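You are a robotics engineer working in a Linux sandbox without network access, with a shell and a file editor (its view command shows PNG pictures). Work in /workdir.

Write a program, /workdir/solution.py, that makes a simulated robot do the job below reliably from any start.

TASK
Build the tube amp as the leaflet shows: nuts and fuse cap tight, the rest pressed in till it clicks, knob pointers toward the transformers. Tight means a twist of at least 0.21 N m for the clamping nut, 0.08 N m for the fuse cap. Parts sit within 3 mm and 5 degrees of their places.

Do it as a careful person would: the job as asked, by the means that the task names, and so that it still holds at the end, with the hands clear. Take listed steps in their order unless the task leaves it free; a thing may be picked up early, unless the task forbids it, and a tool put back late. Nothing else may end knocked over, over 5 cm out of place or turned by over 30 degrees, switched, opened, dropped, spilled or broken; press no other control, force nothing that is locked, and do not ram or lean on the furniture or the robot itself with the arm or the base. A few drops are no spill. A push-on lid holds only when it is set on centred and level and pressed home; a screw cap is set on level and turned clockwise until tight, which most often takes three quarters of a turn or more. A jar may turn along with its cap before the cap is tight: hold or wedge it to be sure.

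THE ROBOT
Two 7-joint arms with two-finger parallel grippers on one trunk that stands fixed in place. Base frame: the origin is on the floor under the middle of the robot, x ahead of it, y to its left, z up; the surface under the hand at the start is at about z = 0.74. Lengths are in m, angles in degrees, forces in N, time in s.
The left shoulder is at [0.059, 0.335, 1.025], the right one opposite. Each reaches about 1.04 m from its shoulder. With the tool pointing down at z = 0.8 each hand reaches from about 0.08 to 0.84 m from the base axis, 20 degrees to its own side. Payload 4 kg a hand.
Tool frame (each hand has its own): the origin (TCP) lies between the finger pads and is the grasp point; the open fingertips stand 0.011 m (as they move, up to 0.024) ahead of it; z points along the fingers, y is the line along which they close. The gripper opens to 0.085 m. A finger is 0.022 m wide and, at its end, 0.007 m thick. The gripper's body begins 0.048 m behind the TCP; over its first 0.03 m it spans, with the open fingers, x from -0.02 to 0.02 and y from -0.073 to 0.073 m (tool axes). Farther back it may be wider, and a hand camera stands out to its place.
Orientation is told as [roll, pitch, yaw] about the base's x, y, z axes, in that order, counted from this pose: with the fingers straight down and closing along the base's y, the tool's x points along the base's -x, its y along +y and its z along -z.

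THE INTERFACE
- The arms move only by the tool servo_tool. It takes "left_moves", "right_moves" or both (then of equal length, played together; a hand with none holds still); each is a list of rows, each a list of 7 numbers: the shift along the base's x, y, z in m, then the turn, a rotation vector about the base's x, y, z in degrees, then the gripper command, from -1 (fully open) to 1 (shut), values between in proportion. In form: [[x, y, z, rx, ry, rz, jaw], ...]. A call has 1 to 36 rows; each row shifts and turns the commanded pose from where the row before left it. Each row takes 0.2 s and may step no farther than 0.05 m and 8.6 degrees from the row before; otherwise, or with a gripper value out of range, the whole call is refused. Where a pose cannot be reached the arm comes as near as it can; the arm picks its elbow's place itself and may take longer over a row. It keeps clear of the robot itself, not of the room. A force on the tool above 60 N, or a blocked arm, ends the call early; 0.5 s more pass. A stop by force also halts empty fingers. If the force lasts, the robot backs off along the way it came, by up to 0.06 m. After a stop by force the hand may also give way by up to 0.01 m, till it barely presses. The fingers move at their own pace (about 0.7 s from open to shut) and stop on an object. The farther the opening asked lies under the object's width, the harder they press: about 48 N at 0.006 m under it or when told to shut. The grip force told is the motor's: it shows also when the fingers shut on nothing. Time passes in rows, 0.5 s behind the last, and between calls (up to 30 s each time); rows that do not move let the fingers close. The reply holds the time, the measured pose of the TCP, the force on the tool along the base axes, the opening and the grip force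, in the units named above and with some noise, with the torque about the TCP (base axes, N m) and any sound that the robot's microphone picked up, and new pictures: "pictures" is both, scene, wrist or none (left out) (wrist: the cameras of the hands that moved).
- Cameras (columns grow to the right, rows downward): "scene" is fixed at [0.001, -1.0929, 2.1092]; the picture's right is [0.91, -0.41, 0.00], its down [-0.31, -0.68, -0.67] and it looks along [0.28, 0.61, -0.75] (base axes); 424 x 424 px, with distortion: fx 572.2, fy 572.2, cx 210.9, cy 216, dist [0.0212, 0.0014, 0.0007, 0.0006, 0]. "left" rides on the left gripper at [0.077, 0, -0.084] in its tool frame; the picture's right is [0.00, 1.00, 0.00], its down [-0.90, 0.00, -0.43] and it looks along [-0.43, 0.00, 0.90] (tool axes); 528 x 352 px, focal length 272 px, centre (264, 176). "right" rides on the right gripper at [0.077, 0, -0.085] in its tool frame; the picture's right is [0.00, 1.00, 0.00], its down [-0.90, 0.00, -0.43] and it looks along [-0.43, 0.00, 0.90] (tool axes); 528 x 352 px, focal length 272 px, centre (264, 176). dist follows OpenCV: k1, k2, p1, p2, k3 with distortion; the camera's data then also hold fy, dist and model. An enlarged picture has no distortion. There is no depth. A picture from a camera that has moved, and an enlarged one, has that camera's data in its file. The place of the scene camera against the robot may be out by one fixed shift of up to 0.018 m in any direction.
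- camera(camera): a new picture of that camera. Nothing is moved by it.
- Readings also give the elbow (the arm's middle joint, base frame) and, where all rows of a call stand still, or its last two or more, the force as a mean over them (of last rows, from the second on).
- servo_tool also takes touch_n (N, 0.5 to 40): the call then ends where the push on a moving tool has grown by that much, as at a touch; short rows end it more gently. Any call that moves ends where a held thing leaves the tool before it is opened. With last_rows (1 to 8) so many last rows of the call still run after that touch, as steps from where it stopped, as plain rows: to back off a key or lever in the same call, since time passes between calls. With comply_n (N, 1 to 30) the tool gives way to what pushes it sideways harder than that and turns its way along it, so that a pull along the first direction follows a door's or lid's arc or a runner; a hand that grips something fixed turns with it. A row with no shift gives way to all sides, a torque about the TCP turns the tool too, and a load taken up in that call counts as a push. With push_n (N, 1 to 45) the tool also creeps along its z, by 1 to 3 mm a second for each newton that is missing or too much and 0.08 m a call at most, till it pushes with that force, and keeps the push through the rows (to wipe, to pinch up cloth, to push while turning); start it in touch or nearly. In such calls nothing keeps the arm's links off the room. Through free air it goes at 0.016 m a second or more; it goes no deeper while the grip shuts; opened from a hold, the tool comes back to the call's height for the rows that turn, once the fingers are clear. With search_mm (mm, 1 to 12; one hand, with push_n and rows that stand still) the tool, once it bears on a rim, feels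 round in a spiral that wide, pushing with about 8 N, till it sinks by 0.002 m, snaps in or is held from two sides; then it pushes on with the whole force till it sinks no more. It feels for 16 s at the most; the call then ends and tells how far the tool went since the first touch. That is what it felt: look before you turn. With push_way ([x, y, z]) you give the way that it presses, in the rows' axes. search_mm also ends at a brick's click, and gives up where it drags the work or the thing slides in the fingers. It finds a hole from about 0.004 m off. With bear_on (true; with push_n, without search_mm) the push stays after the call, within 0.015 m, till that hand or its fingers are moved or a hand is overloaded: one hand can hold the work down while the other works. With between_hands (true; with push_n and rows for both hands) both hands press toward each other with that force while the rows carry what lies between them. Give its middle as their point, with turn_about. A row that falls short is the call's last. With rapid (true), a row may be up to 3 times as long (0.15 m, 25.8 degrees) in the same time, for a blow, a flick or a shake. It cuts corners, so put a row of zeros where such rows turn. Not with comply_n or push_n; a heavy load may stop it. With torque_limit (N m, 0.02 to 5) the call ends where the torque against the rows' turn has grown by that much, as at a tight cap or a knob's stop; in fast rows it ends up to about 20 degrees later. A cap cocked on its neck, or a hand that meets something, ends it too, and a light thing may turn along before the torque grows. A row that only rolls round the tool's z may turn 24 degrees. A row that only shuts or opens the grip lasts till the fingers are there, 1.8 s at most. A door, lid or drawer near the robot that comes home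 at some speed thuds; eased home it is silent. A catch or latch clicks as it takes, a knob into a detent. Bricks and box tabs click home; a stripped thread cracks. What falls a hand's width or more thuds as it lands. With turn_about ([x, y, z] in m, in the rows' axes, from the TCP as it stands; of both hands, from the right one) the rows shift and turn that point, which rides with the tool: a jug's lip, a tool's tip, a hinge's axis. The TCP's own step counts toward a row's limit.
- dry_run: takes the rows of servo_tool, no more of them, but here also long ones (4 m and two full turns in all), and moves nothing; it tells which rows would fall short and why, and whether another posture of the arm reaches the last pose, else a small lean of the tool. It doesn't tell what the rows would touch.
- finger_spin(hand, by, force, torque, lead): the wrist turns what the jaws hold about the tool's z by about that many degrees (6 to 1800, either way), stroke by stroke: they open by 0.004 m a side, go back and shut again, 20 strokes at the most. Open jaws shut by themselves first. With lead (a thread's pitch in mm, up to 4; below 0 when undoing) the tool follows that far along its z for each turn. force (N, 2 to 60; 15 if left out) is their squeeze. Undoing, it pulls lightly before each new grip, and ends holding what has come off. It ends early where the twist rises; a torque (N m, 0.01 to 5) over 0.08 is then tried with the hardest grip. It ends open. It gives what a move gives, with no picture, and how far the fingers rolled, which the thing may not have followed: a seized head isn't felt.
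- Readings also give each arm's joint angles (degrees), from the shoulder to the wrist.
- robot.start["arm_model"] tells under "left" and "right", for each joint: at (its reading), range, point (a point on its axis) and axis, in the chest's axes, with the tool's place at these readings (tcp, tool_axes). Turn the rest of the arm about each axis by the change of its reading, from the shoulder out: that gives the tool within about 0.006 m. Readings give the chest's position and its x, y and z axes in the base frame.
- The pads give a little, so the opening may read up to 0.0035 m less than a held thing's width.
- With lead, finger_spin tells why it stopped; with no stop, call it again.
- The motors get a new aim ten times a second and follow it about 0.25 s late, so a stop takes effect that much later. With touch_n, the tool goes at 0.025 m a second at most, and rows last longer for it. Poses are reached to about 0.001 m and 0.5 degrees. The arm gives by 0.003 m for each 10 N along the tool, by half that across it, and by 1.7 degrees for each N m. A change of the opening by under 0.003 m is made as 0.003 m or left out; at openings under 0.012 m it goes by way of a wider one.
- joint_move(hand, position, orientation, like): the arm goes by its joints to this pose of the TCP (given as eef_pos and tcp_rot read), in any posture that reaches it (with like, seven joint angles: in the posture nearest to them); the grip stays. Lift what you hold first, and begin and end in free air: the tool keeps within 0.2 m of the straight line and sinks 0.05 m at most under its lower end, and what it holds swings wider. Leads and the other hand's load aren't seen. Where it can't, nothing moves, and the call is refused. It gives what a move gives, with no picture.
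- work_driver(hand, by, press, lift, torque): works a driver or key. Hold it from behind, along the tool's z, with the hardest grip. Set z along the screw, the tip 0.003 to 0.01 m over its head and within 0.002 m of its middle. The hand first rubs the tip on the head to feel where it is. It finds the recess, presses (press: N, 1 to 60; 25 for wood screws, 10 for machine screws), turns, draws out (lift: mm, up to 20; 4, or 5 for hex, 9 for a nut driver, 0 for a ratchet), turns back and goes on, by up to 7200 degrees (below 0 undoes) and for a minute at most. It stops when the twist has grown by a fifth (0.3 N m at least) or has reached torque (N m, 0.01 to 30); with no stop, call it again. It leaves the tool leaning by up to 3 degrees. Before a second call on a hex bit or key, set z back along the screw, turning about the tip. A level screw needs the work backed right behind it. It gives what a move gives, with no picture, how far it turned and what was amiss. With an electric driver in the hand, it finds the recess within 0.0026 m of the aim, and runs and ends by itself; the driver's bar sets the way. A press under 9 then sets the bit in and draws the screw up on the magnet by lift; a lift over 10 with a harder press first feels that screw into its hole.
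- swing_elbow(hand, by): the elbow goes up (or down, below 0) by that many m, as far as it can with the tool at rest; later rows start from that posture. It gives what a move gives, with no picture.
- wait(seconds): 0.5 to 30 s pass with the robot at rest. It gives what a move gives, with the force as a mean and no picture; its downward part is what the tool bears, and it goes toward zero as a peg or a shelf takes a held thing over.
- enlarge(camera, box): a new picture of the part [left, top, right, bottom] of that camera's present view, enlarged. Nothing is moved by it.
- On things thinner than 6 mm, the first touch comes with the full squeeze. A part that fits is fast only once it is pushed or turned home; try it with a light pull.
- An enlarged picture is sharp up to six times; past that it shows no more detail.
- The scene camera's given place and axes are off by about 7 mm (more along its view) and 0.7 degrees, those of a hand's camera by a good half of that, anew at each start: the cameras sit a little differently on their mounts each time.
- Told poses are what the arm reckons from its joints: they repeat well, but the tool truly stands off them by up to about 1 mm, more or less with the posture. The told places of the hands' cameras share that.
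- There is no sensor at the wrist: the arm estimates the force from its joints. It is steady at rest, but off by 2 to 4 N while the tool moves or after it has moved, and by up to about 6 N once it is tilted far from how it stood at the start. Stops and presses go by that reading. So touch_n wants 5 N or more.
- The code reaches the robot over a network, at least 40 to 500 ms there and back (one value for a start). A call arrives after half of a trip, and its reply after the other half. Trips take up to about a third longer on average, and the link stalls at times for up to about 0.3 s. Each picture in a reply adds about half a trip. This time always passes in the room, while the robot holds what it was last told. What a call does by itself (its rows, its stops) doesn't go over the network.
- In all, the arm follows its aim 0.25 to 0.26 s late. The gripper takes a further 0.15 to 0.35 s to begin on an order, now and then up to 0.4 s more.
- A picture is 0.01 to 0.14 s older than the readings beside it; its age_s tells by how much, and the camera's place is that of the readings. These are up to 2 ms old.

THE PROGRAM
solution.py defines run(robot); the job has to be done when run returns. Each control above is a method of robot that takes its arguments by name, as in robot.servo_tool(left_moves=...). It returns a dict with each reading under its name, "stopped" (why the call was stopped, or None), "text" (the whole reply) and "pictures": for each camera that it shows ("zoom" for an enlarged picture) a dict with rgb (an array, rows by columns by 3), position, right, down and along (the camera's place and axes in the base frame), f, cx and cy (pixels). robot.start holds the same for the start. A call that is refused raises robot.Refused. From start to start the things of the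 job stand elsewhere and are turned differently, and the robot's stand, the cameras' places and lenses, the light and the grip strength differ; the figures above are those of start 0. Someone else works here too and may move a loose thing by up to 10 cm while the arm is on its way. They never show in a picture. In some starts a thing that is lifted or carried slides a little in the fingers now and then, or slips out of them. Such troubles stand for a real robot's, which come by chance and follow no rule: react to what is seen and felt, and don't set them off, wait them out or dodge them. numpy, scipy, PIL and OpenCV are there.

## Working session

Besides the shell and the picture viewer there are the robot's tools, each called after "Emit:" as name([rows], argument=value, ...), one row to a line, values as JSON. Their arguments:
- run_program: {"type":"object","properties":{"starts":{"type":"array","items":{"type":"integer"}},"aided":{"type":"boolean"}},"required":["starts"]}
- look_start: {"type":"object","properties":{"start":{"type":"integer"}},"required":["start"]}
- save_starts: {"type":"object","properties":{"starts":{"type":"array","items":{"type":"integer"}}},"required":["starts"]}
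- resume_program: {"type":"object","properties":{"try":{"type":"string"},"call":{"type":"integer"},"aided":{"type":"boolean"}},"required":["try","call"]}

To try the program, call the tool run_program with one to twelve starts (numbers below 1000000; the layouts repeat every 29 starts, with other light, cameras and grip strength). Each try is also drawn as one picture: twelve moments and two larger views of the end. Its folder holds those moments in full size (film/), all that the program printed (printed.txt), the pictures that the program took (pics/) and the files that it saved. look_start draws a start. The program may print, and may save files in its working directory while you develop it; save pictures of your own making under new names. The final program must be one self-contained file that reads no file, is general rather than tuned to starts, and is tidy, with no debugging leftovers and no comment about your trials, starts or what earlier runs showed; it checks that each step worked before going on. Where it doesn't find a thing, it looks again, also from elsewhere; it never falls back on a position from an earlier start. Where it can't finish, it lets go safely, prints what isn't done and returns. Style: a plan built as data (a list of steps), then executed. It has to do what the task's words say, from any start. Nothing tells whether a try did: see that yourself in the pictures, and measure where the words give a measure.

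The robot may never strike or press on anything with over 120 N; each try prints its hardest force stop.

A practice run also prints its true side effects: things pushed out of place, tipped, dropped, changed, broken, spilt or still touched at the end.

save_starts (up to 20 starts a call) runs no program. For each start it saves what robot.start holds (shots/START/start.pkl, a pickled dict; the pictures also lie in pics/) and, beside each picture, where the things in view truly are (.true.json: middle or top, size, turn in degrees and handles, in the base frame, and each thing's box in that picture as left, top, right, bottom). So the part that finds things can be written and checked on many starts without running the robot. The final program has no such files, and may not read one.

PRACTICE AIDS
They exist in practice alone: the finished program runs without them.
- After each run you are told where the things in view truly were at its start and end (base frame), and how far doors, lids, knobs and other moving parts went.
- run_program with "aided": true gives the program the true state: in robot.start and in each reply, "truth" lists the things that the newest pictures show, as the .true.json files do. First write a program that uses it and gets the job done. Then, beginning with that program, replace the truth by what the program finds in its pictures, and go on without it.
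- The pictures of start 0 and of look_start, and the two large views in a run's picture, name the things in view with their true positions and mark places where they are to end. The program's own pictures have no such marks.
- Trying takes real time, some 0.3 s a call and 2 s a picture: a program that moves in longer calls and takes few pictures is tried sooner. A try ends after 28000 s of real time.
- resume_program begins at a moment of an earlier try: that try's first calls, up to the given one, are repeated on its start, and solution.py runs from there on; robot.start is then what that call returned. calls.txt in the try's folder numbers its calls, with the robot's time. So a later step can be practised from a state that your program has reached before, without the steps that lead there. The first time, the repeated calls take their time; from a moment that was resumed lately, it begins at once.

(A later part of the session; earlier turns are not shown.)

```bash
cd /workdir && cat src/00_head.py src/10_geometry.py src/20_hand.py src/40_parts.py
```

```text
"""Builds the tube amp as its leaflet shows, with two arms and their hand cameras."""
import base64
import contextlib
import functools
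import io
import itertools
import re
import zlib
from dataclasses import dataclass, field, replace

import cv2
import numpy as np
from scipy import ndimage
from scipy.optimize import least_squares
from scipy.spatial.transform import Rotation
# ---------------------------------------------------------------- geometry

MM = 0.001
X, Y, Z = np.eye(3)


def first(items):
    return items[0]


def unit(v):
    v = np.asarray(v, float)
    return v / np.maximum(np.linalg.norm(v, axis=-1, keepdims=True), 1e-12)


def angle(a, b):
    """The angle between two directions, in degrees."""
    return float(np.degrees(np.arccos(np.clip(unit(a) @ unit(b), -1, 1))))


def turn(axis, degrees):
    return cv2.Rodrigues(np.radians(degrees) * unit(axis))[0]


def turn_vector(matrix):
    """A rotation as a vector, in degrees."""
    return Rotation.from_matrix(matrix).as_rotvec(degrees=True)


def axes(z, x=(1, 0.001, 0.002)):
    """A rotation with the given z axis, and its x axis as near to x as can be."""
    z = unit(z)
    x = unit(np.asarray(x, float) - z * (z @ x))
    return np.column_stack([x, np.cross(z, x), z])


class Pose:
    """A rigid placement: outer point = R @ inner point + p."""

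    def __init__(self, p=(0, 0, 0), R=np.eye(3)):
        self.p, self.R = np.array(p, float), np.array(R, float)

    def __matmul__(self, other):
        return Pose(self.outer(other.p), self.R @ other.R)

    def inverse(self):
        return Pose(-self.p @ self.R, self.R.T)

    def outer(self, points):
        return np.asarray(points) @ self.R.T + self.p

    def inner(self, points):
        return (np.asarray(points) - self.p) @ self.R

    def shifted(self, shift):
        return Pose(self.p + shift, self.R)

    def nudged(self, twist):
        """Moved along and about its own axes: a shift in m, then a rotation vector in rad."""
        return self @ Pose(twist[:3], cv2.Rodrigues(np.array(twist[3:6], float))[0])

    def turned(self, other):
        """By how many degrees the attitudes differ."""
        return np.linalg.norm(turn_vector(other.R @ self.R.T))

    def toward(self, other, share):
        spin = np.radians(turn_vector(other.R @ self.R.T)) * share
        return Pose(self.p + (other.p - self.p) * share, cv2.Rodrigues(spin)[0] @ self.R)

    @property
    def z(self):
        return self.R[:, 2]


class Lathe:
    """A solid of revolution about z.

    Its profile, (radius, height) in mm, starts on the axis below and ends on it above.
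    A sharp corner is a visible rim; so is a point on a straight run, where the colour changes.
    """
    CELL, BORDER = 0.2 * MM, 0.012

    def __init__(self, *profile):
        self.profile = np.array(profile, float) * MM
        self.radius = self.profile[:, 0].max()
        self.bottom, self.top = self.profile[:, 1].min(), self.profile[:, 1].max()
        self.middle = Z * (self.bottom + self.top) / 2
        self.reach = np.hypot(self.radius, (self.top - self.bottom) / 2)
        runs = unit(np.diff(self.profile, axis=0))
        self.normals = runs[:, ::-1] * [1, -1]
        bends = (runs[:-1] * runs[1:]).sum(1)
        self.is_rim = (bends < 0.75) | (bends > 0.99999)
        self.origin = np.array([-self.radius, self.bottom]) - self.BORDER
        self.size = np.array([2 * self.radius, self.top - self.bottom]) + 2 * self.BORDER
        solid = np.zeros((self.size[::-1] / self.CELL).astype(int) + 2, np.uint8)
        section = np.vstack([self.profile, self.profile[::-1] * [-1, 1]])
        cv2.fillPoly(solid, [np.rint((section - self.origin) / self.CELL).astype(np.int32)], 1)
        outside, inside = (cv2.distanceTransform(m, cv2.DIST_L2, 0) for m in (1 - solid, solid))
        self.depths = (outside - np.maximum(inside - 1, 0)) * self.CELL

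    def distance(self, points):
        """Signed distance to the surface, below zero inside."""
        r = np.hypot(points[..., 0], points[..., 1]) - self.origin[0]
        z = points[..., 2] - self.origin[1]
        near_r, near_z = np.minimum(r, self.size[0]), np.clip(z, 0, self.size[1])
        cell = ((near_z / self.CELL + 0.5).astype(int), (near_r / self.CELL + 0.5).astype(int))
        return self.depths[cell] + np.hypot(r - near_r, z - near_z)

    def hides(self, points, eye):
        """Which of the points the solid hides from eye."""
        rays = unit(eye - points)
        nearest = ((self.middle - points) * rays).sum(1)
        first = np.maximum(nearest - self.reach, 0.7 * MM)
        last = np.maximum(nearest + self.reach, first)
        steps = first[:, None] + (last - first)[:, None] * np.linspace(0, 1, 24) ** 1.5
        return self.distance(points[:, None] + rays[:, None] * steps[..., None]).min(1) < -0.15 * MM

    def outline(self, eye, step):
        """Points on the rims and contours as seen from eye, with the direction of the edge."""
        points, tangents = [], []
        away, bearing = np.hypot(eye[0], eye[1]), np.arctan2(eye[1], eye[0])
        level = self.profile[:-1, 0] * self.normals[:, 0]
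        level = level - self.normals[:, 1] * (eye[2] - self.profile[:-1, 1])
        for k, (r, z) in enumerate(self.profile[1:-1]):
            phi = np.linspace(0, 2 * np.pi, max(10, int(2 * np.pi * r / step)), endpoint=False)
            if not self.is_rim[k]:
                facing = np.outer(self.normals[k:k + 2, 0], away * np.cos(phi - bearing))
                facing = facing > level[k:k + 2, None]
                phi = phi[facing[0] != facing[1]]
            c, s = np.cos(phi), np.sin(phi)
            points.append(np.column_stack([r * c, r * s, z + 0 * c]))
            tangents.append(np.column_stack([-s, c, 0 * c]))
        for k, (a, b) in enumerate(zip(self.profile, self.profile[1:])):
            count = int(round(np.linalg.norm(b - a) / step))
            if count and abs(level[k]) < self.normals[k, 0] * away:
                r, z = (a + np.outer((np.arange(count) + 0.5) / count, b - a)).T
                for side in (-1, 1):
                    phi = bearing + side * np.arccos(level[k] / (self.normals[k, 0] * away))
                    out = np.array([np.cos(phi), np.sin(phi), 0])
                    points.append(np.outer(r, out) + np.outer(z, Z))
                    along = unit(out * (b - a)[0] + Z * (b - a)[1])
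                    tangents.append(np.tile(along, (count, 1)))
        return np.vstack(points), np.vstack(tangents)


class Glass(Lathe):
    """A solid of revolution that can be seen through."""

    def hides(self, points, eye):
        return np.zeros(len(points), bool)


class Box:
    """A block between two corners, given in mm."""

    def __init__(self, low, high):
        low, high = np.array(low, float) * MM, np.array(high, float) * MM
        self.middle, self.half = (low + high) / 2, abs(high - low) / 2
        self.reach = np.linalg.norm(self.half)

    def distance(self, points):
        beyond = abs(points - self.middle) - self.half
        return np.linalg.norm(np.maximum(beyond, 0), axis=-1) + np.minimum(beyond.max(-1), 0)

    def hides(self, points, eye):
        rays = eye - points + 1e-9
        walls = [(self.middle + side * (self.half - 0.1 * MM) - points) / rays for side in (-1, 1)]
        enters, leaves = np.minimum(*walls).max(1), np.maximum(*walls).min(1)
        return (enters < leaves) & (leaves > 0) & (enters < 1)

    def outline(self, eye, step):
        points, tangents = [], []
        for k, a, b in itertools.product(range(3), (-1, 1), (-1, 1)):
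            count = min(int(2 * self.half[k] / step), 30)
            along = np.outer((np.arange(count) + 0.5) / max(count, 1) * 2 - 1, np.eye(3)[k])
            points.append(self.middle + (along + np.roll([0, a, b], k)) * self.half)
            tangents.append(np.tile(np.eye(3)[k], (count, 1)))
        return np.vstack(points), np.vstack(tangents)


class Ball:
    """A sphere about the origin."""

    def __init__(self, radius):
        self.middle, self.reach = np.zeros(3), radius

    def distance(self, points):
        return np.linalg.norm(points, axis=-1) - self.reach


class Group:
    """Several solids, each with its pose."""

    def __init__(self, members):
        self.members = []
        for shape, pose in members:
            inner = shape.members if isinstance(shape, Group) else [(shape, Pose())]
            self.members += [(solid, pose @ offset) for solid, offset in inner]
        self.middles = np.array([pose.outer(shape.middle) for shape, pose in self.members])
        self.reaches = np.array([shape.reach for shape, _ in self.members])
        self.middle = self.middles.mean(0)
        self.reach = (np.linalg.norm(self.middles - self.middle, axis=1) + self.reaches).max()

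    def distance(self, points, limit=0.03):
        """As for a single solid, but no more than limit, which may differ from point to point."""
        flat = points.reshape(-1, 3)
        result = np.broadcast_to(limit, points.shape[:-1]).astype(float).ravel()
        apart = np.sqrt(abs((flat ** 2).sum(1) - 2 * self.middles @ flat.T
                            + (self.middles ** 2).sum(1)[:, None]))
        near = apart < self.reaches[:, None] + result
        for k in np.flatnonzero(near.any(1)):
            shape, pose = self.members[k]
            which = np.flatnonzero(near[k])
            result[which] = np.minimum(result[which], shape.distance(pose.inner(flat[which])))
        return result.reshape(points.shape[:-1])

    def hides(self, points, eye):
        hidden = np.zeros(len(points), bool)
        aside = ((self.middles - eye) ** 2).sum(1) - (unit(points - eye) @ (self.middles - eye).T) ** 2
        near = aside < self.reaches ** 2
        for k in np.flatnonzero(near.any(0)):
            shape, pose = self.members[k]
            which = np.flatnonzero(near[:, k] & ~hidden)
            hidden[which] = shape.hides(pose.inner(points[which]), pose.inner(eye))
        return hidden

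    def outline(self, eye, step):
        points, tangents = [], []
        for shape, pose in self.members:
            own, along = shape.outline(pose.inner(eye), step)
            points.append(pose.outer(own))
            tangents.append(along @ pose.R.T)
        return np.vstack(points), np.vstack(tangents)
# ---------------------------------------------------------------- the hand

FULL_OPENING = 0.085
PAD_LENGTH, PAD_HALF_WIDTH = 0.0375, 0.011
DOWN = np.diag([-1.0, 1.0, -1.0])       # the tool's axes at no roll, pitch or yaw
CAMERA = Pose([0.076, 0, -0.0845], axes([-0.43, 0, 0.903], Y))
PICTURE, FOCAL = np.array([528, 352]), 272


def fingertip(opening):
    """How far the fingertips stand ahead of the TCP: they swing forward as they close."""
    return np.sqrt(0.0571 ** 2 - (0.0376 - (FULL_OPENING - opening) / 2) ** 2) - 0.032


def touching(point, attitude):
    """The tool pose at which the shut fingertips come down on a point; with an edge, if they lean."""
    lowest = Z * fingertip(0) - np.sign(attitude[2].round(1)) * [PAD_HALF_WIDTH, 7 * MM, 0]
    return Pose(point - attitude @ lowest, attitude)


def finger_poses(opening):
    """The two fingers in the tool frame: origin at the tip of the pad's face, y outward."""
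    return [Pose([0, side * opening / 2, fingertip(opening)], np.diag([side, side, 1]))
            for side in (1, -1)]


FINGER_BLOCKS = [Box((-11.3, 0, -39), (11.3, 8.5, 0.3)), Box((-12, 6, -40), (12, 14, -12)),
                 Box((-20, 0, -100), (20, 32, -38))]


def hand_shadow(opening):
    """The parts of the hand that come into its own camera's view."""
    return Group((block, pose) for pose in finger_poses(opening) for block in FINGER_BLOCKS)


def balls(xs, ys, zs, radius):
    """Balls at all combinations of these coordinates, as rows of x, y, z and radius; given in mm."""
    return np.array(list(itertools.product(xs, ys, zs, [radius]))) * MM


def carried(spheres, pose):
    return np.column_stack([pose.outer(spheres[:, :3]), spheres[:, 3]])


FINGER_BALLS = np.vstack([
    balls(np.linspace(-11, 11, 7), [0, 7], [0], 0), balls([-7.5, 0, 7.5], [3.6], [-5, -12, -20, -30], 3.6),
    balls([-3, 3], [8.5], [-11, -20, -30], 5), balls([-7, 7], [9, 18], [-46], 8),
    balls([-7, 7], [25], [-52], 9)])
BODY_BALLS = np.vstack([
    balls([0], [0], [-68], 20), balls([0], [-22, 22], [-80], 21), balls([-8, 8], [-56, 56], [-72], 14),
    balls([0], [0], [-122, -160, -200, -240], 44), balls([0], [0], [-280, -310], 58),
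    balls([-42], [0], [-100], 28), balls([52], [0], [-115], 16), balls([79], [0], [-99], 25),
    balls([60], [-30, 0, 30], [-153], 28)])


@functools.lru_cache(maxsize=None)
def hand_balls(opening):
    """The room that the hand takes up, in the tool frame."""
    return np.vstack([carried(FINGER_BALLS, pose) for pose in finger_poses(opening)] + [BODY_BALLS])


def clearance(obstacles, spheres, limit=0.03):
    """The gap between balls and a Group, up to limit; one for each set along the leading axes."""
    radii = spheres[..., 3]
    return np.minimum((obstacles.distance(spheres[..., :3], limit + radii) - radii).min(-1), limit)
# ---------------------------------------------------------------- the parts and the bench

def solids(*shapes):
    return Group((shape, Pose()) for shape in shapes)


def cylinder(radius, low, high, make=Lathe):
    return make((0, low), (radius, low), (radius, high), (0, high))


def place(x, y, z=0.0):
    """A pose at a point given in mm."""
    return Pose(np.array([x, y, z]) * MM)


@dataclass(eq=False)
class Kind:
    """A kind of part. Its frame lies in its middle, with z up when it is mounted."""
    name: str
    widths: tuple           # across the faces that the fingers take, in mm: along y, then along x
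    waist: tuple            # from where to where along z those faces run, in mm
    body: object
    look: object = None     # what a camera sees of it, where that is not its body
    symmetry: int = 0       # how many turns about z look alike; 0 for a round part

    def __post_init__(self):
        self.look = self.look or self.body
        points = self.body.outline(X, 6 * MM)[0]
        self.skin = np.column_stack([points, np.zeros(len(points))])
        self.bottom, self.top = points[:, 2].min(), points[:, 2].max()


TRANSFORMER = Kind("ring transformer", (53.6,), (-8.8, 8.8), Lathe(
    (8.7, 0), (8.7, -10.3), (10.8, -13.2), (22.8, -13.2), (26.8, -8.8), (26.8, -5), (26.8, 5),
    (26.8, 8.8), (22.8, 13.2), (10.8, 13.2), (8.7, 10.3), (8.7, 0)))
FUSE = Kind("fuse", (6,), (-16, 16), Lathe((0, -16), (3, -16), (3, -10.2), (3, 10.2), (3, 16), (0, 16)))
NUT = Kind("clamping nut", (29.4,), (-7.9, 6.9), Lathe(
    (3.1, 0), (3.1, -7.9), (13.4, -7.9), (13.4, -3.8), (14.7, -2.6), (14.7, 6.9), (13.9, 7.9),
    (3.1, 7.9), (3.1, 0)))
CAP = Kind("fuse cap", (24.6,), (-12.9, 11), Lathe(
    (0, 6), (6.9, 6), (6.9, -12.9), (12.3, -12.9), (12.3, 11), (10.8, 13), (0, 13)))
CAPACITOR = Kind("can capacitor", (27.8,), (-23, 23), Lathe(
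    (0, -24), (12.9, -24), (13.9, -23.2), (13.9, -10.4), (13.9, 23.1), (12.9, 23.9), (11.4, 23.9),
    (0, 23.9)))
JEWEL = Kind("lamp jewel", (15.8,), (-8, 2.4), Lathe(
    (0, 0.5), (4.3, 0.5), (4.3, -8), (7.9, -8), (7.9, 2.4), (6.6, 5.5), (4.3, 7.5), (0, 8.2)))
LINK_PIN = Lathe((0, -13.8), (1.4, -13.2), (2, -11.8), (2, -2), (0, -2))
LINK = Kind("bridging link", (30, 12), (-3, 14.7), Group(
    [(Box((-5.9, -14.5, -2.8), (5.9, 14.5, 14.7)), Pose())]
    + [(LINK_PIN, place(0, y)) for y in (-9.5, 9.5)]), symmetry=2)
KNOB_BODY = Lathe((0, 2), (3.1, 2), (3.1, -9.9), (13.6, -9.9), (13.6, 7.7), (11.7, 10), (0, 10))
POINTER = Box((0.2, -1.15, 9.5), (11.7, 1.15, 10.1))
KNOB = Kind("pointer knob", (27.2,), (-9.9, 7.7), KNOB_BODY, solids(KNOB_BODY, POINTER), symmetry=1)
SMALL_TUBE = Kind(
    "small tube", (20.6,), (-20, 18),
    Lathe((0, -27), (6, -27), (6, -20), (10.3, -20), (10.3, 18), (5.3, 25.2), (0, 27)),
    solids(Glass((5, -19.4), (10.1, -19.4), (10.1, 18), (8, 22.2), (5.4, 25), (0, 27.2)),
           Lathe((0, -8.3), (7.5, -8.2), (6.2, -7.8), (6.2, 10.2), (7.5, 10.6), (0, 10.7)),
           Lathe((0, 18), (10, 18), (5.3, 25.1), (0, 25.2)), cylinder(5.7, -26.3, -19.9, Glass)))
SHIELD = Kind("tube shield", (27.6,), (-29, 29), Lathe(
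    (5, 28.4), (12.6, 28.4), (12.6, -29.3), (13.8, -29.3), (13.8, 29.3), (5, 29.3), (5, 28.4)))
POWER_TUBE = Kind(
    "power tube", (29,), (-31, 31),
    Lathe((0, -41.5), (9.3, -41.5), (9.3, -31.5), (14.9, -31.5), (14.9, -14.7), (14.5, -14),
          (14.5, 31.3), (10.7, 38.6), (4.2, 41.4), (0, 41.6)),
    solids(Glass((14.4, -14.5), (14.4, 31.3), (10.7, 38.6), (4.2, 41.4), (0, 41.7)),
           cylinder(14.8, -31.4, -14.6), cylinder(8.7, -40.8, -31.6, Glass),
           Lathe((0, -5), (11, -4.9), (8.7, -4.5), (8.7, 24.4), (11, 24.8), (0, 24.9)),
           Lathe((0, 31.3), (14.2, 31.3), (10.7, 38.5), (0, 38.6))))
RECTIFIER = Kind(
    "rectifier tube", (38.2,), (2, 19),
    Lathe((0, -48), (9.3, -48), (9.3, -38), (14.9, -38), (14.9, -21.3), (14.1, -20.5), (19.1, 10.5),
          (15.8, 26.8), (9.8, 45), (4.4, 47.8), (0, 48)),
    solids(Glass((14, -21), (19.1, 10.5), (15.8, 26.8), (9.8, 45), (4.4, 47.8), (0, 48.1)),
           cylinder(14.8, -38.1, -21.3), cylinder(8.7, -47.4, -38.2, Glass),
           Lathe((0, -2.5), (11.9, -2.4), (9.4, -2), (9.4, 22), (11.9, 22.4), (0, 22.5)),
           Lathe((0, 37), (10, 37), (6.7, 45.3), (0, 45.4))))
KINDS = [TRANSFORMER, FUSE, NUT, CAP, CAPACITOR, JEWEL, LINK, KNOB, SMALL_TUBE, SHIELD, POWER_TUBE,
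         RECTIFIER]
REVERSIBLE = [TRANSFORMER, FUSE]        # alike at both ends
SLENDER = [FUSE, CAPACITOR, LINK, SMALL_TUBE, SHIELD, POWER_TUBE, RECTIFIER]


def socket(radius, height, bore, disc):
    return Lathe((0, -0.6), (radius, -0.1), (radius, height), (bore, height), (bore, -0.3),
                 (disc, -0.3), (0, -0.3))


def pair(x, y):
    return [place(x, y), place(x, -y)]


# The chassis frame lies in the middle of its top plate: x toward the transformers, y to the left.
STUDS, CAN_RINGS, OCTALS = pair(50, 105), pair(56, 45), pair(-4, 66)
NOVALS, SHAFTS = pair(-56, 47), pair(-54, 112)
HOLDER, MIDDLE_OCTAL, LAMP_POST, LINK_JACK = place(60, 0), place(-2, 0), place(-60, 0), place(-6, -116)
CHASSIS = Group(
    [(shape, pose) for shape, poses in [
        (Lathe((0, 0), (8.2, 0), (8.2, 11.7), (2.9, 16.3), (2.9, 36.6), (0, 36.6)), STUDS),
        (socket(17.2, 9.8, 15.4, 10.3), CAN_RINGS),
        (socket(16.3, 10.4, 11.1, 7.1), OCTALS + [MIDDLE_OCTAL]),
        (socket(10.9, 6.9, 6.6, 4.7), NOVALS),
        (Lathe((0, 0), (6.8, 0), (6.8, 16.9), (3.4, 16.9), (3.4, 1), (0, 1)), [HOLDER]),
        (cylinder(2.9, 0, 11.6), SHAFTS),
        (cylinder(4.2, 0, 7.2), [LAMP_POST]),
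        (Box((-7.3, -16.8, 0), (7.3, 16.8, 11.6)), [LINK_JACK]),
        (cylinder(2.3, 11.5, 11.7), [LINK_JACK @ hole for hole in pair(0, 9.5)]),
        (Box((-82, -136.9, -2), (82, 136.9, 0)), [Pose()]),
        (Box((-89.4, -144.2, -45), (89.4, 144.2, -2)), [Pose()])] for pose in poses])
MAT_LEVEL, TABLE_LEVEL = -48 * MM, -60 * MM
FLOORS = solids(Box((-190, -360, -60), (130, 360, -48)), Box((-240, -900, -100), (600, 900, -60)))
FITTINGS = solids(                                          # racks and cleats on the mat
    Box((0, 174.6, -48), (30, 349.2, -36.3)), Box((69, 174.6, -48), (111, 349.2, -36.3)),
    Box((3, -250, -48), (27, -200, -36.3)),
    Box((-103, -45, -48), (103, 45, -40)), Box((-30, -158, -48), (30, 158, -40)))
SURROUNDINGS = solids(                                      # the walls, a cloth, other work
    Box((-900, 575, -100), (600, 700, 1200)), Box((440, -900, -100), (600, 700, 1200)),
    Box((30, -510, -60), (200, -380, -15)), Box((-240, -900, -60), (440, -560, 100)))

# The leaflet's frame lies in the middle of its lower edge, with z up the sheet and x into it.
LEAFLET_LEAN = turn(Y, 30)
LEAFLET = Box((0, -210, 5), (1, 210, 302))
LEAFLET_LINES = solids(LEAFLET, *(Box((0, y, z), (0.1, y + 100.5, z + 87))
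                                  for y in (-201, -100.5, 0, 100.5) for z in (12, 99, 186)))
LEAFLET_STAND = Box((0, -213, 0), (120, 213, 305))


# ---------------------------------------------------------------- the plan

GRIP_PUSH = 35              # in N, about the most that the fingers pass on to a part between them


@dataclass
class Step:
    """One part to mount. Heights are in mm above the plate."""
    kind: Kind
    socket: Pose
    action: str             # lay, press or screw
    height: float           # of the mounted part's underside
    rim: float              # of the edge on which it may catch on its way there
    peak: float = 0.0       # of anything taller that it has to pass over
    torque: float = 0.0     # that counts as tight, in N m
    slack: float = 0.0      # how far above its seat the fingers may have to let go
    push: float = GRIP_PUSH     # as it is put in; less for parts that would turn or tip in the fingers

    @property
    def seat(self):
        return self.socket.shifted(Z * (self.height * MM - self.kind.bottom))


PLAN = [
    Step(FUSE, HOLDER, "lay", 0, 16.9, slack=7),
    *(Step(TRANSFORMER, stud, "lay", 0, 11.7, peak=36.6) for stud in STUDS),
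    Step(CAP, HOLDER, "screw", 10.1, 16.9, peak=32, torque=0.08),
    *(Step(NUT, stud, "screw", 26.1, 36.6, torque=0.21) for stud in STUDS),
    *(Step(CAPACITOR, ring, "press", 0, 9.8) for ring in CAN_RINGS),
    Step(JEWEL, LAMP_POST, "press", 0, 7.2, slack=3.5, push=0),
    Step(LINK, LINK_JACK, "press", 0.8, 11.6, push=0),
    *(Step(KNOB, shaft, "press", 2.1, 11.6, push=12) for shaft in SHAFTS),
    *(Step(SMALL_TUBE, noval, "press", 1, 6.9) for noval in NOVALS),
    *(Step(SHIELD, noval, "press", 0, 6.9, peak=55) for noval in NOVALS),
    *(Step(POWER_TUBE, octal, "press", 1.2, 10.4) for octal in OCTALS),
    Step(RECTIFIER, MIDDLE_OCTAL, "press", 0.9, 10.4),
]
NEEDED = [step.kind for step in PLAN]
PRESSED = [step.kind for step in PLAN if step.action == "press"]
```

```bash
cd /workdir && cat src/50_arm.py src/60_finding.py src/70_bench.py
```

```text
# ---------------------------------------------------------------- the arms

JOINT_LIMITS = np.array([175, 126, 175, 145, 175, 117, 175])
UPPER_ARM, FOREARM, WRIST_TO_TCP, LINK_RADIUS = 0.4208, 0.3143, 0.3095, 0.07
SWIVELS = np.arange(-90, 91, 10)        # the elbow's way round, from straight up to the outside
JOINT_GIVE, TOOL_GIVE = 1.05e-3, 0.3 * MM       # in rad per N m, and in m per N
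STILL = np.zeros(6)
HALF_TURN = np.diag([-1.0, -1.0, 1.0])


def euler_zyz(matrices, sign):
    """The z-y-z angles of each rotation, with that sign for the middle one."""
    m = matrices * sign
    return np.degrees([np.arctan2(m[:, 1, 2], m[:, 0, 2]),
                       np.arccos(np.clip(matrices[:, 2, 2], -1, 1)) * sign,
                       np.arctan2(m[:, 2, 1], -m[:, 2, 0])]).T


class Linkage:
    """An arm's kinematics, good to about a centimetre: enough to choose postures by."""

    def __init__(self, shoulder, sign):
        self.shoulder, self.sign = shoulder, sign
        self.signs = np.array([-sign, 1, sign, 1, sign, 1, sign])

    def links(self, postures):
        """The elbow, the wrist and the tool's axes at each posture."""
        angles = np.radians(postures * self.signs)
        upper = Rotation.from_euler("ZYZ", angles[:, :3]).as_matrix()
        fore = upper @ Rotation.from_rotvec(np.outer(angles[:, 3], Y)).as_matrix()
        tool = fore @ Rotation.from_euler("ZYZ", angles[:, 4:]).as_matrix() @ HALF_TURN
        elbow = self.shoulder + UPPER_ARM * upper[:, :, 2]
        return elbow, elbow + FOREARM * fore[:, :, 2], tool

    def tools(self, postures):
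        _, wrists, tools = self.links(postures)
        return [Pose(wrist + WRIST_TO_TCP * tool[:, 2], tool) for wrist, tool in zip(wrists, tools)]

    def balls(self, postures):
        """The room that the upper arm and the forearm take up at each posture."""
        elbow, wrist, _ = self.links(postures)
        points = [self.shoulder + (elbow - self.shoulder) * k for k in (0.5, 0.75, 1)]
        points += [elbow + (wrist - elbow) * k for k in (0.25, 0.5, 0.75, 1)]
        return np.dstack([np.stack(points, 1), np.full((len(elbow), len(points)), LINK_RADIUS)])

    def rounded(self, tool):
        """A tool pose to the centimetre, rather toward the middle of the reach."""
        span = tool.p - WRIST_TO_TCP * tool.z - self.shoulder
        return Pose((tool.p - 0.035 * (span - 0.5 * unit(span))).round(2), tool.R)

    def postures(self, tool):
        """Joint angles for a tool pose, at each swivel, twice over; None if it is out of reach."""
        span = tool.p - WRIST_TO_TCP * tool.z - self.shoulder
        length = np.linalg.norm(span)
        if not 0.25 < length < UPPER_ARM + FOREARM - 0.006:
            return None
        up, outward, ahead = axes(span, Z).T
        along = (UPPER_ARM ** 2 - FOREARM ** 2 + length ** 2) / (2 * length)
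        swivel = np.radians(SWIVELS)[:, None]
        aside = np.cos(swivel) * up - np.sin(swivel) * outward * self.sign
        upper = (along * ahead + np.sqrt(UPPER_ARM ** 2 - along ** 2) * aside) / UPPER_ARM
        fore = (span - UPPER_ARM * upper) / FOREARM
        hinge = unit(np.cross(upper, fore))
        upper_axes, fore_axes = (np.stack([np.cross(hinge, z), hinge, z], 2) for z in (upper, fore))
        bend = np.full((len(SWIVELS), 1), angle(upper[0], fore[0]))
        wrist = euler_zyz(fore_axes.transpose(0, 2, 1) @ tool.R @ HALF_TURN, 1)
        branches = [np.hstack([euler_zyz(upper_axes, sign), bend, wrist]) for sign in (1, -1)]
        return np.vstack(branches) * self.signs

    @staticmethod
    def strain(postures):
        """A cost for each posture from postures(): near a limit, stretched, or with the elbow down."""
        margin = (JOINT_LIMITS - abs(postures)).min(1)
        cost = np.maximum(25 - margin, 0) ** 2 / 150 + np.maximum(30 - postures[:, 3], 0) / 10
        cost += np.tile((SWIVELS - 10) / 60, 2) ** 2 + np.maximum(15 - postures[:, 5], 0) / 20
        return np.where(margin > 4, cost, np.inf)

    def give(self, posture):
        """How the tool yields to one newton along each base axis: a shift in m, a turn in rad."""
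        here, *moved = self.tools(posture + np.eye(8, 7, -1))
        rates = np.array([[*np.degrees(tool.p - here.p), *turn_vector(tool.R @ here.R.T)] for tool in moved])
        return JOINT_GIVE * rates.T @ rates[:, :3] + TOOL_GIVE * np.eye(6, 3)


class Trouble(Exception):
    """Something did not go as it should."""


class Refusal(Trouble):
    """A move cannot be made."""


class Arm:
    """One arm, with its gripper and its camera."""

    def __init__(self, robot, side):
        self.robot, self.side = robot, side
        self.sign = 1 if side == "left" else -1
        chest = np.array(robot.start["chest position"])
        self.linkage = Linkage(chest + [0.06, 0.33 * self.sign, 0], self.sign)
        self.mount = Pose()         # where the camera truly sits against its told place
        self.chassis = None         # where this arm sees the chassis
        self.jaw = -1.0
        self.load = None            # the part in the fingers, with its pose in the tool frame
        self.load_width = 0.0
        self.sounds = []            # a snap as a part clicks home, a pop as it comes out
        self.read(robot.start)
        self.aim = self.tool

    def listen(self, reply):
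        self.sounds += re.findall("snap|pop", "".join(re.findall("heard:.*", reply["text"])))

    def read(self, reply, may_stop=False):
        turned = Rotation.from_euler("xyz", reply[self.side + "_tcp_rot"], degrees=True)
        self.tool = Pose(reply[self.side + "_eef_pos"], turned.as_matrix() @ DOWN)
        self.joints = np.array(reply[self.side + "_joint angles"])
        self.opening = reply[self.side + "_width"]
        self.force = np.array(reply[self.side + "_force"])
        self.stopped = reply["stopped"]
        self.listen(reply)
        if self.stopped:
            self.aim = self.tool
        if self.load and self.opening < self.load_width - 3.5 * MM:
            self.load = None
            raise Trouble("it slipped out of the fingers")
        if self.stopped and (not may_stop or "passed its limit" in self.stopped):
            raise Trouble(self.stopped)

    def balls(self):
        """The room that the hand and its load take up, in the tool frame."""
        spheres = hand_balls(round(self.opening, 3))
        if self.load is None:
            return spheres
        return np.vstack([spheres, carried(self.load.kind.skin, self.load.pose)])

    def carrying(self, pose):
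        """The tool pose at which the load has that pose."""
        return pose @ self.load.pose.inverse()

    def rows(self, rows, **options):
        """Runs rows of shifts and turns; tells whether they ran out, or one of the options ended them."""
        rows = [[*map(float, row), self.jaw] for row in rows]
        for first in range(0, len(rows), 36):
            moves = {self.side + "_moves": rows[first:first + 36]}
            self.read(self.robot.servo_tool(**moves, **options), may_stop=bool(options))
            if self.stopped:
                return False
        return True

    def slide(self, goal, step=0.02, rest=0, **options):
        """Moves the tool straight to goal and lets it rest for so many rows."""
        change = np.concatenate([goal.p - self.aim.p, turn_vector(goal.R @ self.aim.R.T)])
        count = int(max(np.linalg.norm(change[:3]) / step, np.linalg.norm(change[3:]) / 7)) + 1
        self.aim = goal
        return self.rows([change / count] * count + [STILL] * rest, **options)

    def lower(self, goal, beyond=3 * MM):
        """Goes down to goal, or that much farther, till it touches; it starts at rest above it."""
        aside = (self.aim.p - self.tool.p) * [1, 1, 0]
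        self.slide(goal.shifted(aside - beyond * Z), 0.004, rest=2, touch_n=7)

    def swing(self, goal, posture, splits=2):
        """Moves by the joints; a move that is refused is tried in halves."""
        angles = Rotation.from_matrix(goal.R @ DOWN).as_euler("xyz", degrees=True)
        try:
            reply = self.robot.joint_move(hand=self.side, position=goal.p.tolist(),
                                          orientation=angles.tolist(), like=posture.tolist())
        except self.robot.Refused as reason:
            if not splits:
                raise Refusal(f"the {self.side} arm cannot go there: {reason}") from None
            halfway = (self.joints + posture) / 2
            self.swing(self.linkage.tools(halfway[None])[0], halfway, splits - 1)
            self.swing(goal, posture, splits - 1)
        else:
            self.aim = goal
            self.read(reply)

    def grip(self, opening):
        self.jaw = float(np.clip(1 - 2 * opening / FULL_OPENING, -1, 1))
        self.rows([STILL])

    def rest(self):
        self.read(self.robot.wait(seconds=0.5))

    def press(self, force, floor):
        """Bears straight down, harder and harder, till a click, that force or the height floor."""
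        start, free, heard = self.aim, self.force[2], len(self.sounds)
        give, push = self.linkage.give(self.joints)[:, 2], 0

        def bear(newtons, rest):
            place = np.append(start.p[:2], self.tool.p[2]) - give[:3] * newtons
            self.slide(Pose(place, cv2.Rodrigues(-give[3:] * newtons)[0] @ start.R), 0.004, rest)

        for _ in range(10):
            push, before = min(push + 12, force), self.tool.p[2]
            bear(push, 2)
            push = max(push - (before - self.tool.p[2]) / give[2], self.force[2] - free - 3)
            if "snap" in self.sounds[heard:] or push > force - 1.5 or self.tool.p[2] < floor:
                break
        bear(0, 1)

    def search(self):
        """Feels round for the hole under the held part, then takes off the push that is left."""
        free, attitude = self.force, self.aim.R
        self.rows([STILL] * 5, push_n=10, search_mm=4, push_way=[0, 0, -1])
        for _ in range(6):
            felt = self.force - free
            if np.linalg.norm(felt) < 3.5:
                break
            ease = self.linkage.give(self.joints)[:3] @ felt
            self.rows([np.append(ease / 3, [0, 0, 0])] * 3 + [STILL] * 2)
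        self.aim = Pose(self.tool.p, self.aim.R)
        self.slide(Pose(self.tool.p, attitude), rest=1)

    def screw(self, torque):
        """Turns what is between the fingers clockwise for a while; tells whether it took that torque."""
        self.read(self.robot.finger_spin(hand=self.side, by=1440, force=25, torque=torque, lead=1), True)
        self.aim, self.jaw = self.tool, 1 - 2 * self.opening / FULL_OPENING
        return "rose to the torque" in (self.stopped or "")

    def sees(self, target, radius=0.0):
        """Whether a level disc round target is in the camera's view, clear of the fingers."""
        points = self.tool.inner(target + radius * np.array([X, Y, -X, -Y]))
        local = (CAMERA @ self.mount).inner(points)
        inside = (FOCAL * abs(local[:, :2]) < PICTURE / 2 * local[:, 2:]).all()
        return inside and not hand_shadow(self.opening).hides(points, CAMERA.p).any()

    def photo(self, target=None, span=None):
        """A picture; with a target, enlarged so that its height takes in span there."""
        if target is None:
            reply, name = self.robot.camera(camera=self.side), self.side
        else:
            local = (self.tool @ CAMERA @ self.mount).inner(target)
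            half = np.clip(FOCAL * span / 2 / local[2] / PICTURE[1], 1 / 12, 0.5) * PICTURE
            centre = np.clip(PICTURE / 2 + FOCAL * local[:2] / local[2], half, PICTURE - half)
            box = np.rint([*(centre - half), *(centre + half)]).astype(int).tolist()
            reply, name = self.robot.enlarge(camera=self.side, box=box), "zoom"
        self.listen(reply)
        return Picture(reply["pictures"][name], self.side, self.tool, self.opening, self.mount, target)
# ---------------------------------------------------------------- finding things

@dataclass(eq=False)
class Part:
    kind: Kind
    pose: Pose
    trust: float = 0.0      # how likely it is to be there
    support: float = 0.0    # how well its outline lies on edges in the views
    sureness: float = 0.0   # the evidence that it is not the other way round
    views: list = field(default_factory=lambda: [None])


def level(pose):
    return Pose(pose.p, axes(Z, pose.R[:, 0]))


def fit_chassis(guess, pictures, spreads, reach):
    fit = fit_solid(CHASSIS, guess, pictures[:1], spreads, reach)
    return fit_solid(CHASSIS, fit.pose, pictures, [3, 3, 3, 1, 1, 1], 2 * MM, wobble=0.01 * MM)


def solve_mount(views):
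    """From the told camera and the chassis as fitted in each view: the true mount and the chassis."""
    start = level(views[0][1])

    def misfit(x):
        chassis, mount = start.nudged(x[:6]), Pose().nudged(x[6:])
        seen = [told @ mount @ told.inverse() @ fitted for told, fitted in views]
        errors = [[*(pose.p - chassis.p) / MM, *turn_vector(pose.R @ chassis.R.T)] for pose in seen]
        scaled = np.array(errors) / [0.3, 0.3, 0.3, 0.12, 0.12, 0.06]
        return np.concatenate([scaled.ravel(), x[3:5] / 0.001, x[6:9] / 0.004, x[9:] / 0.006])

    x = least_squares(misfit, np.zeros(12), x_scale=1e-3, loss="soft_l1", f_scale=2).x
    return Pose().nudged(x[6:]), level(start.nudged(x[:6]))


def fit_leaflet(chassis, pictures):
    """Finds the leaflet behind the chassis by its white margins and dark drawings."""
    paper = [(y, z) for y in (-204, -100, 0, 100, 204) for z in range(20, 190, 15)]
    paper += [(y, 11) for y in range(-200, 201, 20)]
    other = [(y + dy, z) for y in (-150, -50, 50, 150) for dy in (-20, 0, 20) for z in (55, 142)]
    other += [(y, z) for y in (-220, 220) for z in range(10, 100, 15)]
    other += [(y, -6) for y in range(-200, 201, 20)]
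    marks = np.array([(0, y, z) for y, z in paper + other]) * MM @ LEAFLET_LEAN.T
    signs = np.repeat([1.0, -1.0], [len(paper), len(other)])
    feet = np.mgrid[0.13:0.23:0.006, -0.17:0.17:0.006, TABLE_LEVEL:0:1].reshape(3, -1).T
    guesses = []
    for yaw in range(-16, 17, 2):
        points = chassis.outer(feet[:, None] + marks @ turn(Z, yaw).T)
        scores = np.zeros(len(feet))
        for picture in pictures:
            white, seen = np.log(picture.colours(points, 2)[..., 2] + 30), picture.unmasked(points)
            white -= ((white * seen).sum(1) / (seen.sum(1) + 1e-6))[:, None]
            scores += np.clip(white, -0.4, 0.4) * seen @ signs
        guesses.append((scores.max(), chassis @ Pose(feet[scores.argmax()], turn(Z, yaw))))
    guesses = [pose for _, pose in sorted(guesses, key=lambda guess: -guess[0])[:3]]
    guesses += [guesses[0] @ place(0, column) for column in (-100.5, 100.5)]
    sheet, around = Group([(LEAFLET_LINES, Pose(R=LEAFLET_LEAN))]), Group([(CHASSIS, chassis)])
    fits = [fit_solid(sheet, guess, pictures, [5, 5, 0.5, 0.05, 0.05, 1.5], 8 * MM, around)
            for guess in guesses]
    return max(fits, key=lambda fit: fit.support)


def turn_to_pointer(pose, pictures):
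    """Turns a knob's frame so that its x axis runs along the white pointer."""
    spins = np.arange(0, 360, 4)
    stroke = np.outer(np.linspace(3, 10, 8) * MM, X) + Z * KNOB.top
    points = pose.outer(np.array([stroke @ turn(Z, spin).T for spin in spins]))
    white = np.zeros(len(spins))
    for picture in pictures:
        if angle(picture.eye.p - pose.p, pose.z) < 75:
            shade = np.log(picture.colours(points, 0).mean((1, 2)) + 10)
            white += (shade - np.median(shade)) * picture.unmasked(points).all(1)
    return pose @ Pose(R=turn(Z, spins[white.argmax()]))


def fit_part(kind, guess, pictures, around, rough=True):
    """Fits a part to pictures, from a rough guess or from a pose that was fitted before."""
    spin = 5 if kind.symmetry else 0.01
    if rough and kind in REVERSIBLE and guess.z[2] < 0:
        guess = guess @ Pose(R=DOWN)
    if rough:
        spins = range(0, 180, 30) if kind is LINK else [0]
        shape = KNOB.body if kind is KNOB else kind.look
        fits = [fit_solid(shape, guess @ Pose(R=turn(Z, start)), pictures,
                          [3, 3, 3, 9, 9, 12 if kind is LINK else 0.01], 5 * MM, around)
                for start in spins]
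        guess = max(fits, key=lambda fit: fit.support).pose
    if rough and kind is KNOB:
        guess = turn_to_pointer(guess, pictures)
    fit = fit_solid(kind.look, guess, pictures, [1, 1, 1, 3, 3, spin], 2 * MM, around)
    if angle(fit.pose.z, Z) < 3:
        upright = fit_solid(kind.look, level(fit.pose), pictures, [1, 1, 1, 0.01, 0.01, spin],
                            1.2 * MM, around)
        if upright.support > fit.support - 0.03:
            return upright
    return fit


def fit_every_way(part, around):
    """Tries a part in all attitudes and keeps the best; tells by how much it beats the unlike ones."""
    hint = part.sureness * part.pose.z
    starts = [part.pose] + [Pose(part.pose.p, axes(way))
                            for way in itertools.product((-1, 0, 1), repeat=3) if any(way)]
    fits = [fit_part(part.kind, start, part.views, around) for start in starts + [part.pose @ Pose(R=DOWN)]]
    worths = [fit.support + 0.03 * np.tanh(hint @ fit.pose.z / 5) for fit in fits]
    best = fits[0] if worths[0] > max(worths) - 0.015 else fits[np.argmax(worths)]
    part.pose, part.support = best.pose, best.support
    return max(worths) - max([w for w, fit in zip(worths, fits) if angle(fit.pose.z, best.pose.z) > 25] + [0])
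# ---------------------------------------------------------------- the bench, and ways through it

PARKED = np.array([0.0, -15, 0, 60, 0, 60, 0])      # the posture of the arm that is not at work
APPROACH, LIFT, RETREAT = 0.08, 0.07, 0.06          # the straight ways to a part, up with it and back
ROBOT_STAND = solids(Box((-200, -450, -600), (130, 450, -270)), Box((-120, -60, -300), (40, 60, 800)),
                     *(Box((5, y - 55, -300), (115, y + 55, 60)) for y in (-330, 330)))


class Bench:
    """What is known of the room, with the two arms in it. One arm works at a time."""

    def __init__(self, robot):
        self.arms = [Arm(robot, "left"), Arm(robot, "right")]
        self.chest = Pose(robot.start["chest position"])
        self.active = None
        self.frame = Pose([0.45, -0.1, 0.8])        # a wary guess, till the chassis is found
        self.leaflet = None
        self.loose, self.mounted = [], []
        self.failed = []                            # tool poses that did not work in this step

    def other(self, arm):
        return self.arms[self.arms[0] is arm]

    def heard(self, sound):
        return sum(arm.sounds.count(sound) for arm in self.arms)

    def missing(self, kind):
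        """How many more parts of a kind the plan needs than are known."""
        return NEEDED.count(kind) - sum(part.kind is kind for part in self.loose + self.mounted)

    def surroundings(self):
        if self.leaflet is None:
            stands = [self.frame @ place(150, y, -60) for y in (-140, 140)]
        else:
            stands = [self.leaflet]
        return Group([(FLOORS, self.frame), (SURROUNDINGS, self.frame), (ROBOT_STAND, self.chest)]
                     + [(LEAFLET_STAND, stand @ Pose(R=LEAFLET_LEAN)) for stand in stands])

    def fixtures(self):
        """The chassis with what is mounted on it, and the racks."""
        return Group([(CHASSIS, self.frame), (FITTINGS, self.frame)]
                     + [(part.kind.body, part.pose) for part in self.mounted])

    def obstacles(self, without=()):
        """All that a hand can meet."""
        return Group([(self.surroundings(), Pose()), (self.fixtures(), Pose())]
                     + [(part.kind.body, part.pose) for part in self.loose if part not in without])

    @contextlib.contextmanager
    def trying(self, *tools):
        """Remembers these tool poses if something goes wrong."""
        try:
            yield
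        except Trouble:
            self.failed += tools
            raise

    def bad_luck(self, tool):
        """A cost for a tool pose that is like one at which something went wrong."""
        return sum(8 * np.exp(-np.sum((failed.R - tool.R) ** 2) / 0.6) for failed in self.failed
                   if np.linalg.norm(failed.p - tool.p) < 0.025)

    def rise(self, kind, goal):
        """How far above its goal a part is brought, so that it clears what stands around."""
        if goal.p[2] + kind.bottom < self.frame.p[2] - 0.02:
            return LIFT
        top = max([part.pose.p[2] + part.kind.top for part in self.mounted] + [self.frame.p[2] + 0.037])
        return round(top + 0.02 - goal.p[2] - kind.bottom, 3)

    def room(self, arm, other_posture=PARKED):
        """All that an arm's links can meet."""
        linkage, posture = self.other(arm).linkage, other_posture[None]
        hand = carried(BODY_BALLS[BODY_BALLS[:, 3] > 0.02], linkage.tools(posture)[0])
        spheres = np.vstack([linkage.balls(posture)[0], hand])
        return Group([(self.surroundings(), Pose())] + [(Ball(r), Pose(p)) for *p, r in spheres])

    @staticmethod
    def postures(arm, tools, room):
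        """Postures at the first tool pose from which the others are in easy reach, with costs."""
        families = [arm.linkage.postures(tool) for tool in tools]
        if any(family is None for family in families):
            return np.zeros((0, 7)), np.zeros(0)
        families = np.array(families)
        spheres = arm.linkage.balls(families[:, :len(SWIVELS)].reshape(-1, 7))
        spheres = spheres.reshape(len(tools), len(SWIVELS), -1, 4)
        hands = np.array([tool.outer(-0.1 * Z) for tool in tools])[:, None, None]
        to_hand = np.linalg.norm(spheres[:, :, :2, :3] - hands, axis=3).min(2) - 0.15
        gaps = np.tile(np.minimum(clearance(room, spheres, 0.05), to_hand).min(0), 2)
        change = abs(families - families[0]).max((0, 2))
        costs = np.max([Linkage.strain(family) for family in families], 0)
        costs += np.where(gaps > 0.015, (0.05 - gaps) * 50, np.inf)
        costs += np.where(change < 50, np.maximum(change - 25, 0) / 15, np.inf)
        return families[0][costs < np.inf], costs[costs < np.inf]

    @staticmethod
    def nearest(options, start):
        """The best of those postures for an arm that comes from start, with its cost."""
        postures, costs = options
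        if len(costs) == 0:
            return None, np.inf
        change = abs(postures - start)
        costs = costs + change.max(1) / 150 + change[:, :6].sum(1) / 400
        return postures[costs.argmin()], costs.min()

    def route(self, arm, obstacles, room, margin, start, goal, error=np.zeros(3), detours=3):
        """Postures that lead from start to goal, clear by that margin; None if none are found.

        error is how far the tool truly is from where the linkage puts it at start.
        """
        shares = np.linspace(0, 1, int(abs(goal - start).max() / 2.5) + 3)[:, None]
        path = start + (goal - start) * shares
        tools = [tool.shifted(error * (1 - s)) for tool, s in zip(arm.linkage.tools(path), shares)]
        hand = arm.balls()
        gaps = np.minimum(clearance(obstacles, np.array([carried(hand, tool) for tool in tools])),
                          clearance(room, arm.linkage.balls(path)))
        places = np.array([tool.p for tool in tools])
        ends = [gaps[k] + 0.2 * np.linalg.norm(places - places[k], axis=1) for k in (0, -1)]
        lack = np.minimum(np.minimum(*ends), margin) - 2 * MM - gaps
        if lack.max() <= 0:
            bow = np.linalg.norm(places - places[0] - (places[-1] - places[0]) * shares, axis=1)
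            if bow.max() < 0.14 and places[:, 2].min() > places[[0, -1], 2].min() - 0.03:
                return [goal]
            vias, detours = [path[len(path) // 2]], detours + 1
        elif detours:
            k = lack.argmax()
            away = np.clip(self.frame.p + [-0.08, 0, 0] - places[k], -0.1, 0.1) * [1, 1, 0]
            vias = [self.nearest(self.postures(arm, [tools[k].shifted(shift)], room), path[k])[0]
                    for shift in (0.08 * Z, away + 0.15 * Z, away + 0.04 * Z)]
        else:
            return None
        for via in vias:
            if via is None or clearance(obstacles, carried(hand, arm.linkage.tools(via[None])[0])) < 0.01:
                continue
            there = self.route(arm, obstacles, room, margin, start, via, error, detours - 1)
            onward = there and self.route(arm, obstacles, room, margin, via, goal, detours=detours - 1)
            if onward:
                return there + onward
        return None

    def follow(self, arm, goal, posture, roundabout=False):
        """Takes an arm to a posture along a clear route."""
        room = self.room(arm, self.other(arm).joints)
        obstacles = Group([(self.obstacles(), Pose())]
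                          + [member for member in room.members if isinstance(member[0], Ball)])
        error = arm.tool.p - arm.linkage.tools(arm.joints[None])[0].p
        high = np.append(PARKED[:6], (arm.joints[6] + posture[6]) / 2)
        for margin in (0.025, 0.01):
            find = functools.partial(self.route, arm, obstacles, room, margin)
            route = None if roundabout else find(arm.joints, posture, error)
            if not route and (up := find(arm.joints, high, error)) and (down := find(high, posture)):
                route, roundabout = up + down, True
            if route:
                break
        else:
            raise Refusal(f"there is no clear way for the {arm.side} arm")
        try:
            for via in route[:-1]:
                arm.swing(arm.linkage.tools(via[None])[0], via)
            arm.swing(goal, posture)
        except Refusal:
            if roundabout:
                raise
            self.follow(arm, goal, posture, roundabout=True)

    def park(self, arm):
        if abs(arm.joints - PARKED)[[1, 3, 5]].max() > 12:
            posture = np.append(PARKED[:6], np.clip(arm.joints[6], -150, 150))
            self.follow(arm, arm.linkage.tools(posture[None])[0], posture)

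    def travel(self, arm, tools, posture=None):
        """Takes an arm to the first tool pose, in a posture that serves for the others too."""
        self.park(self.other(arm))
        self.active = arm
        if posture is None:
            posture, _ = self.nearest(self.postures(arm, tools, self.room(arm)), arm.joints)
        with self.trying(*tools[:2]):
            if posture is None:
                raise Refusal(f"that is out of the {arm.side} arm's reach")
            self.follow(arm, tools[0], posture)
```

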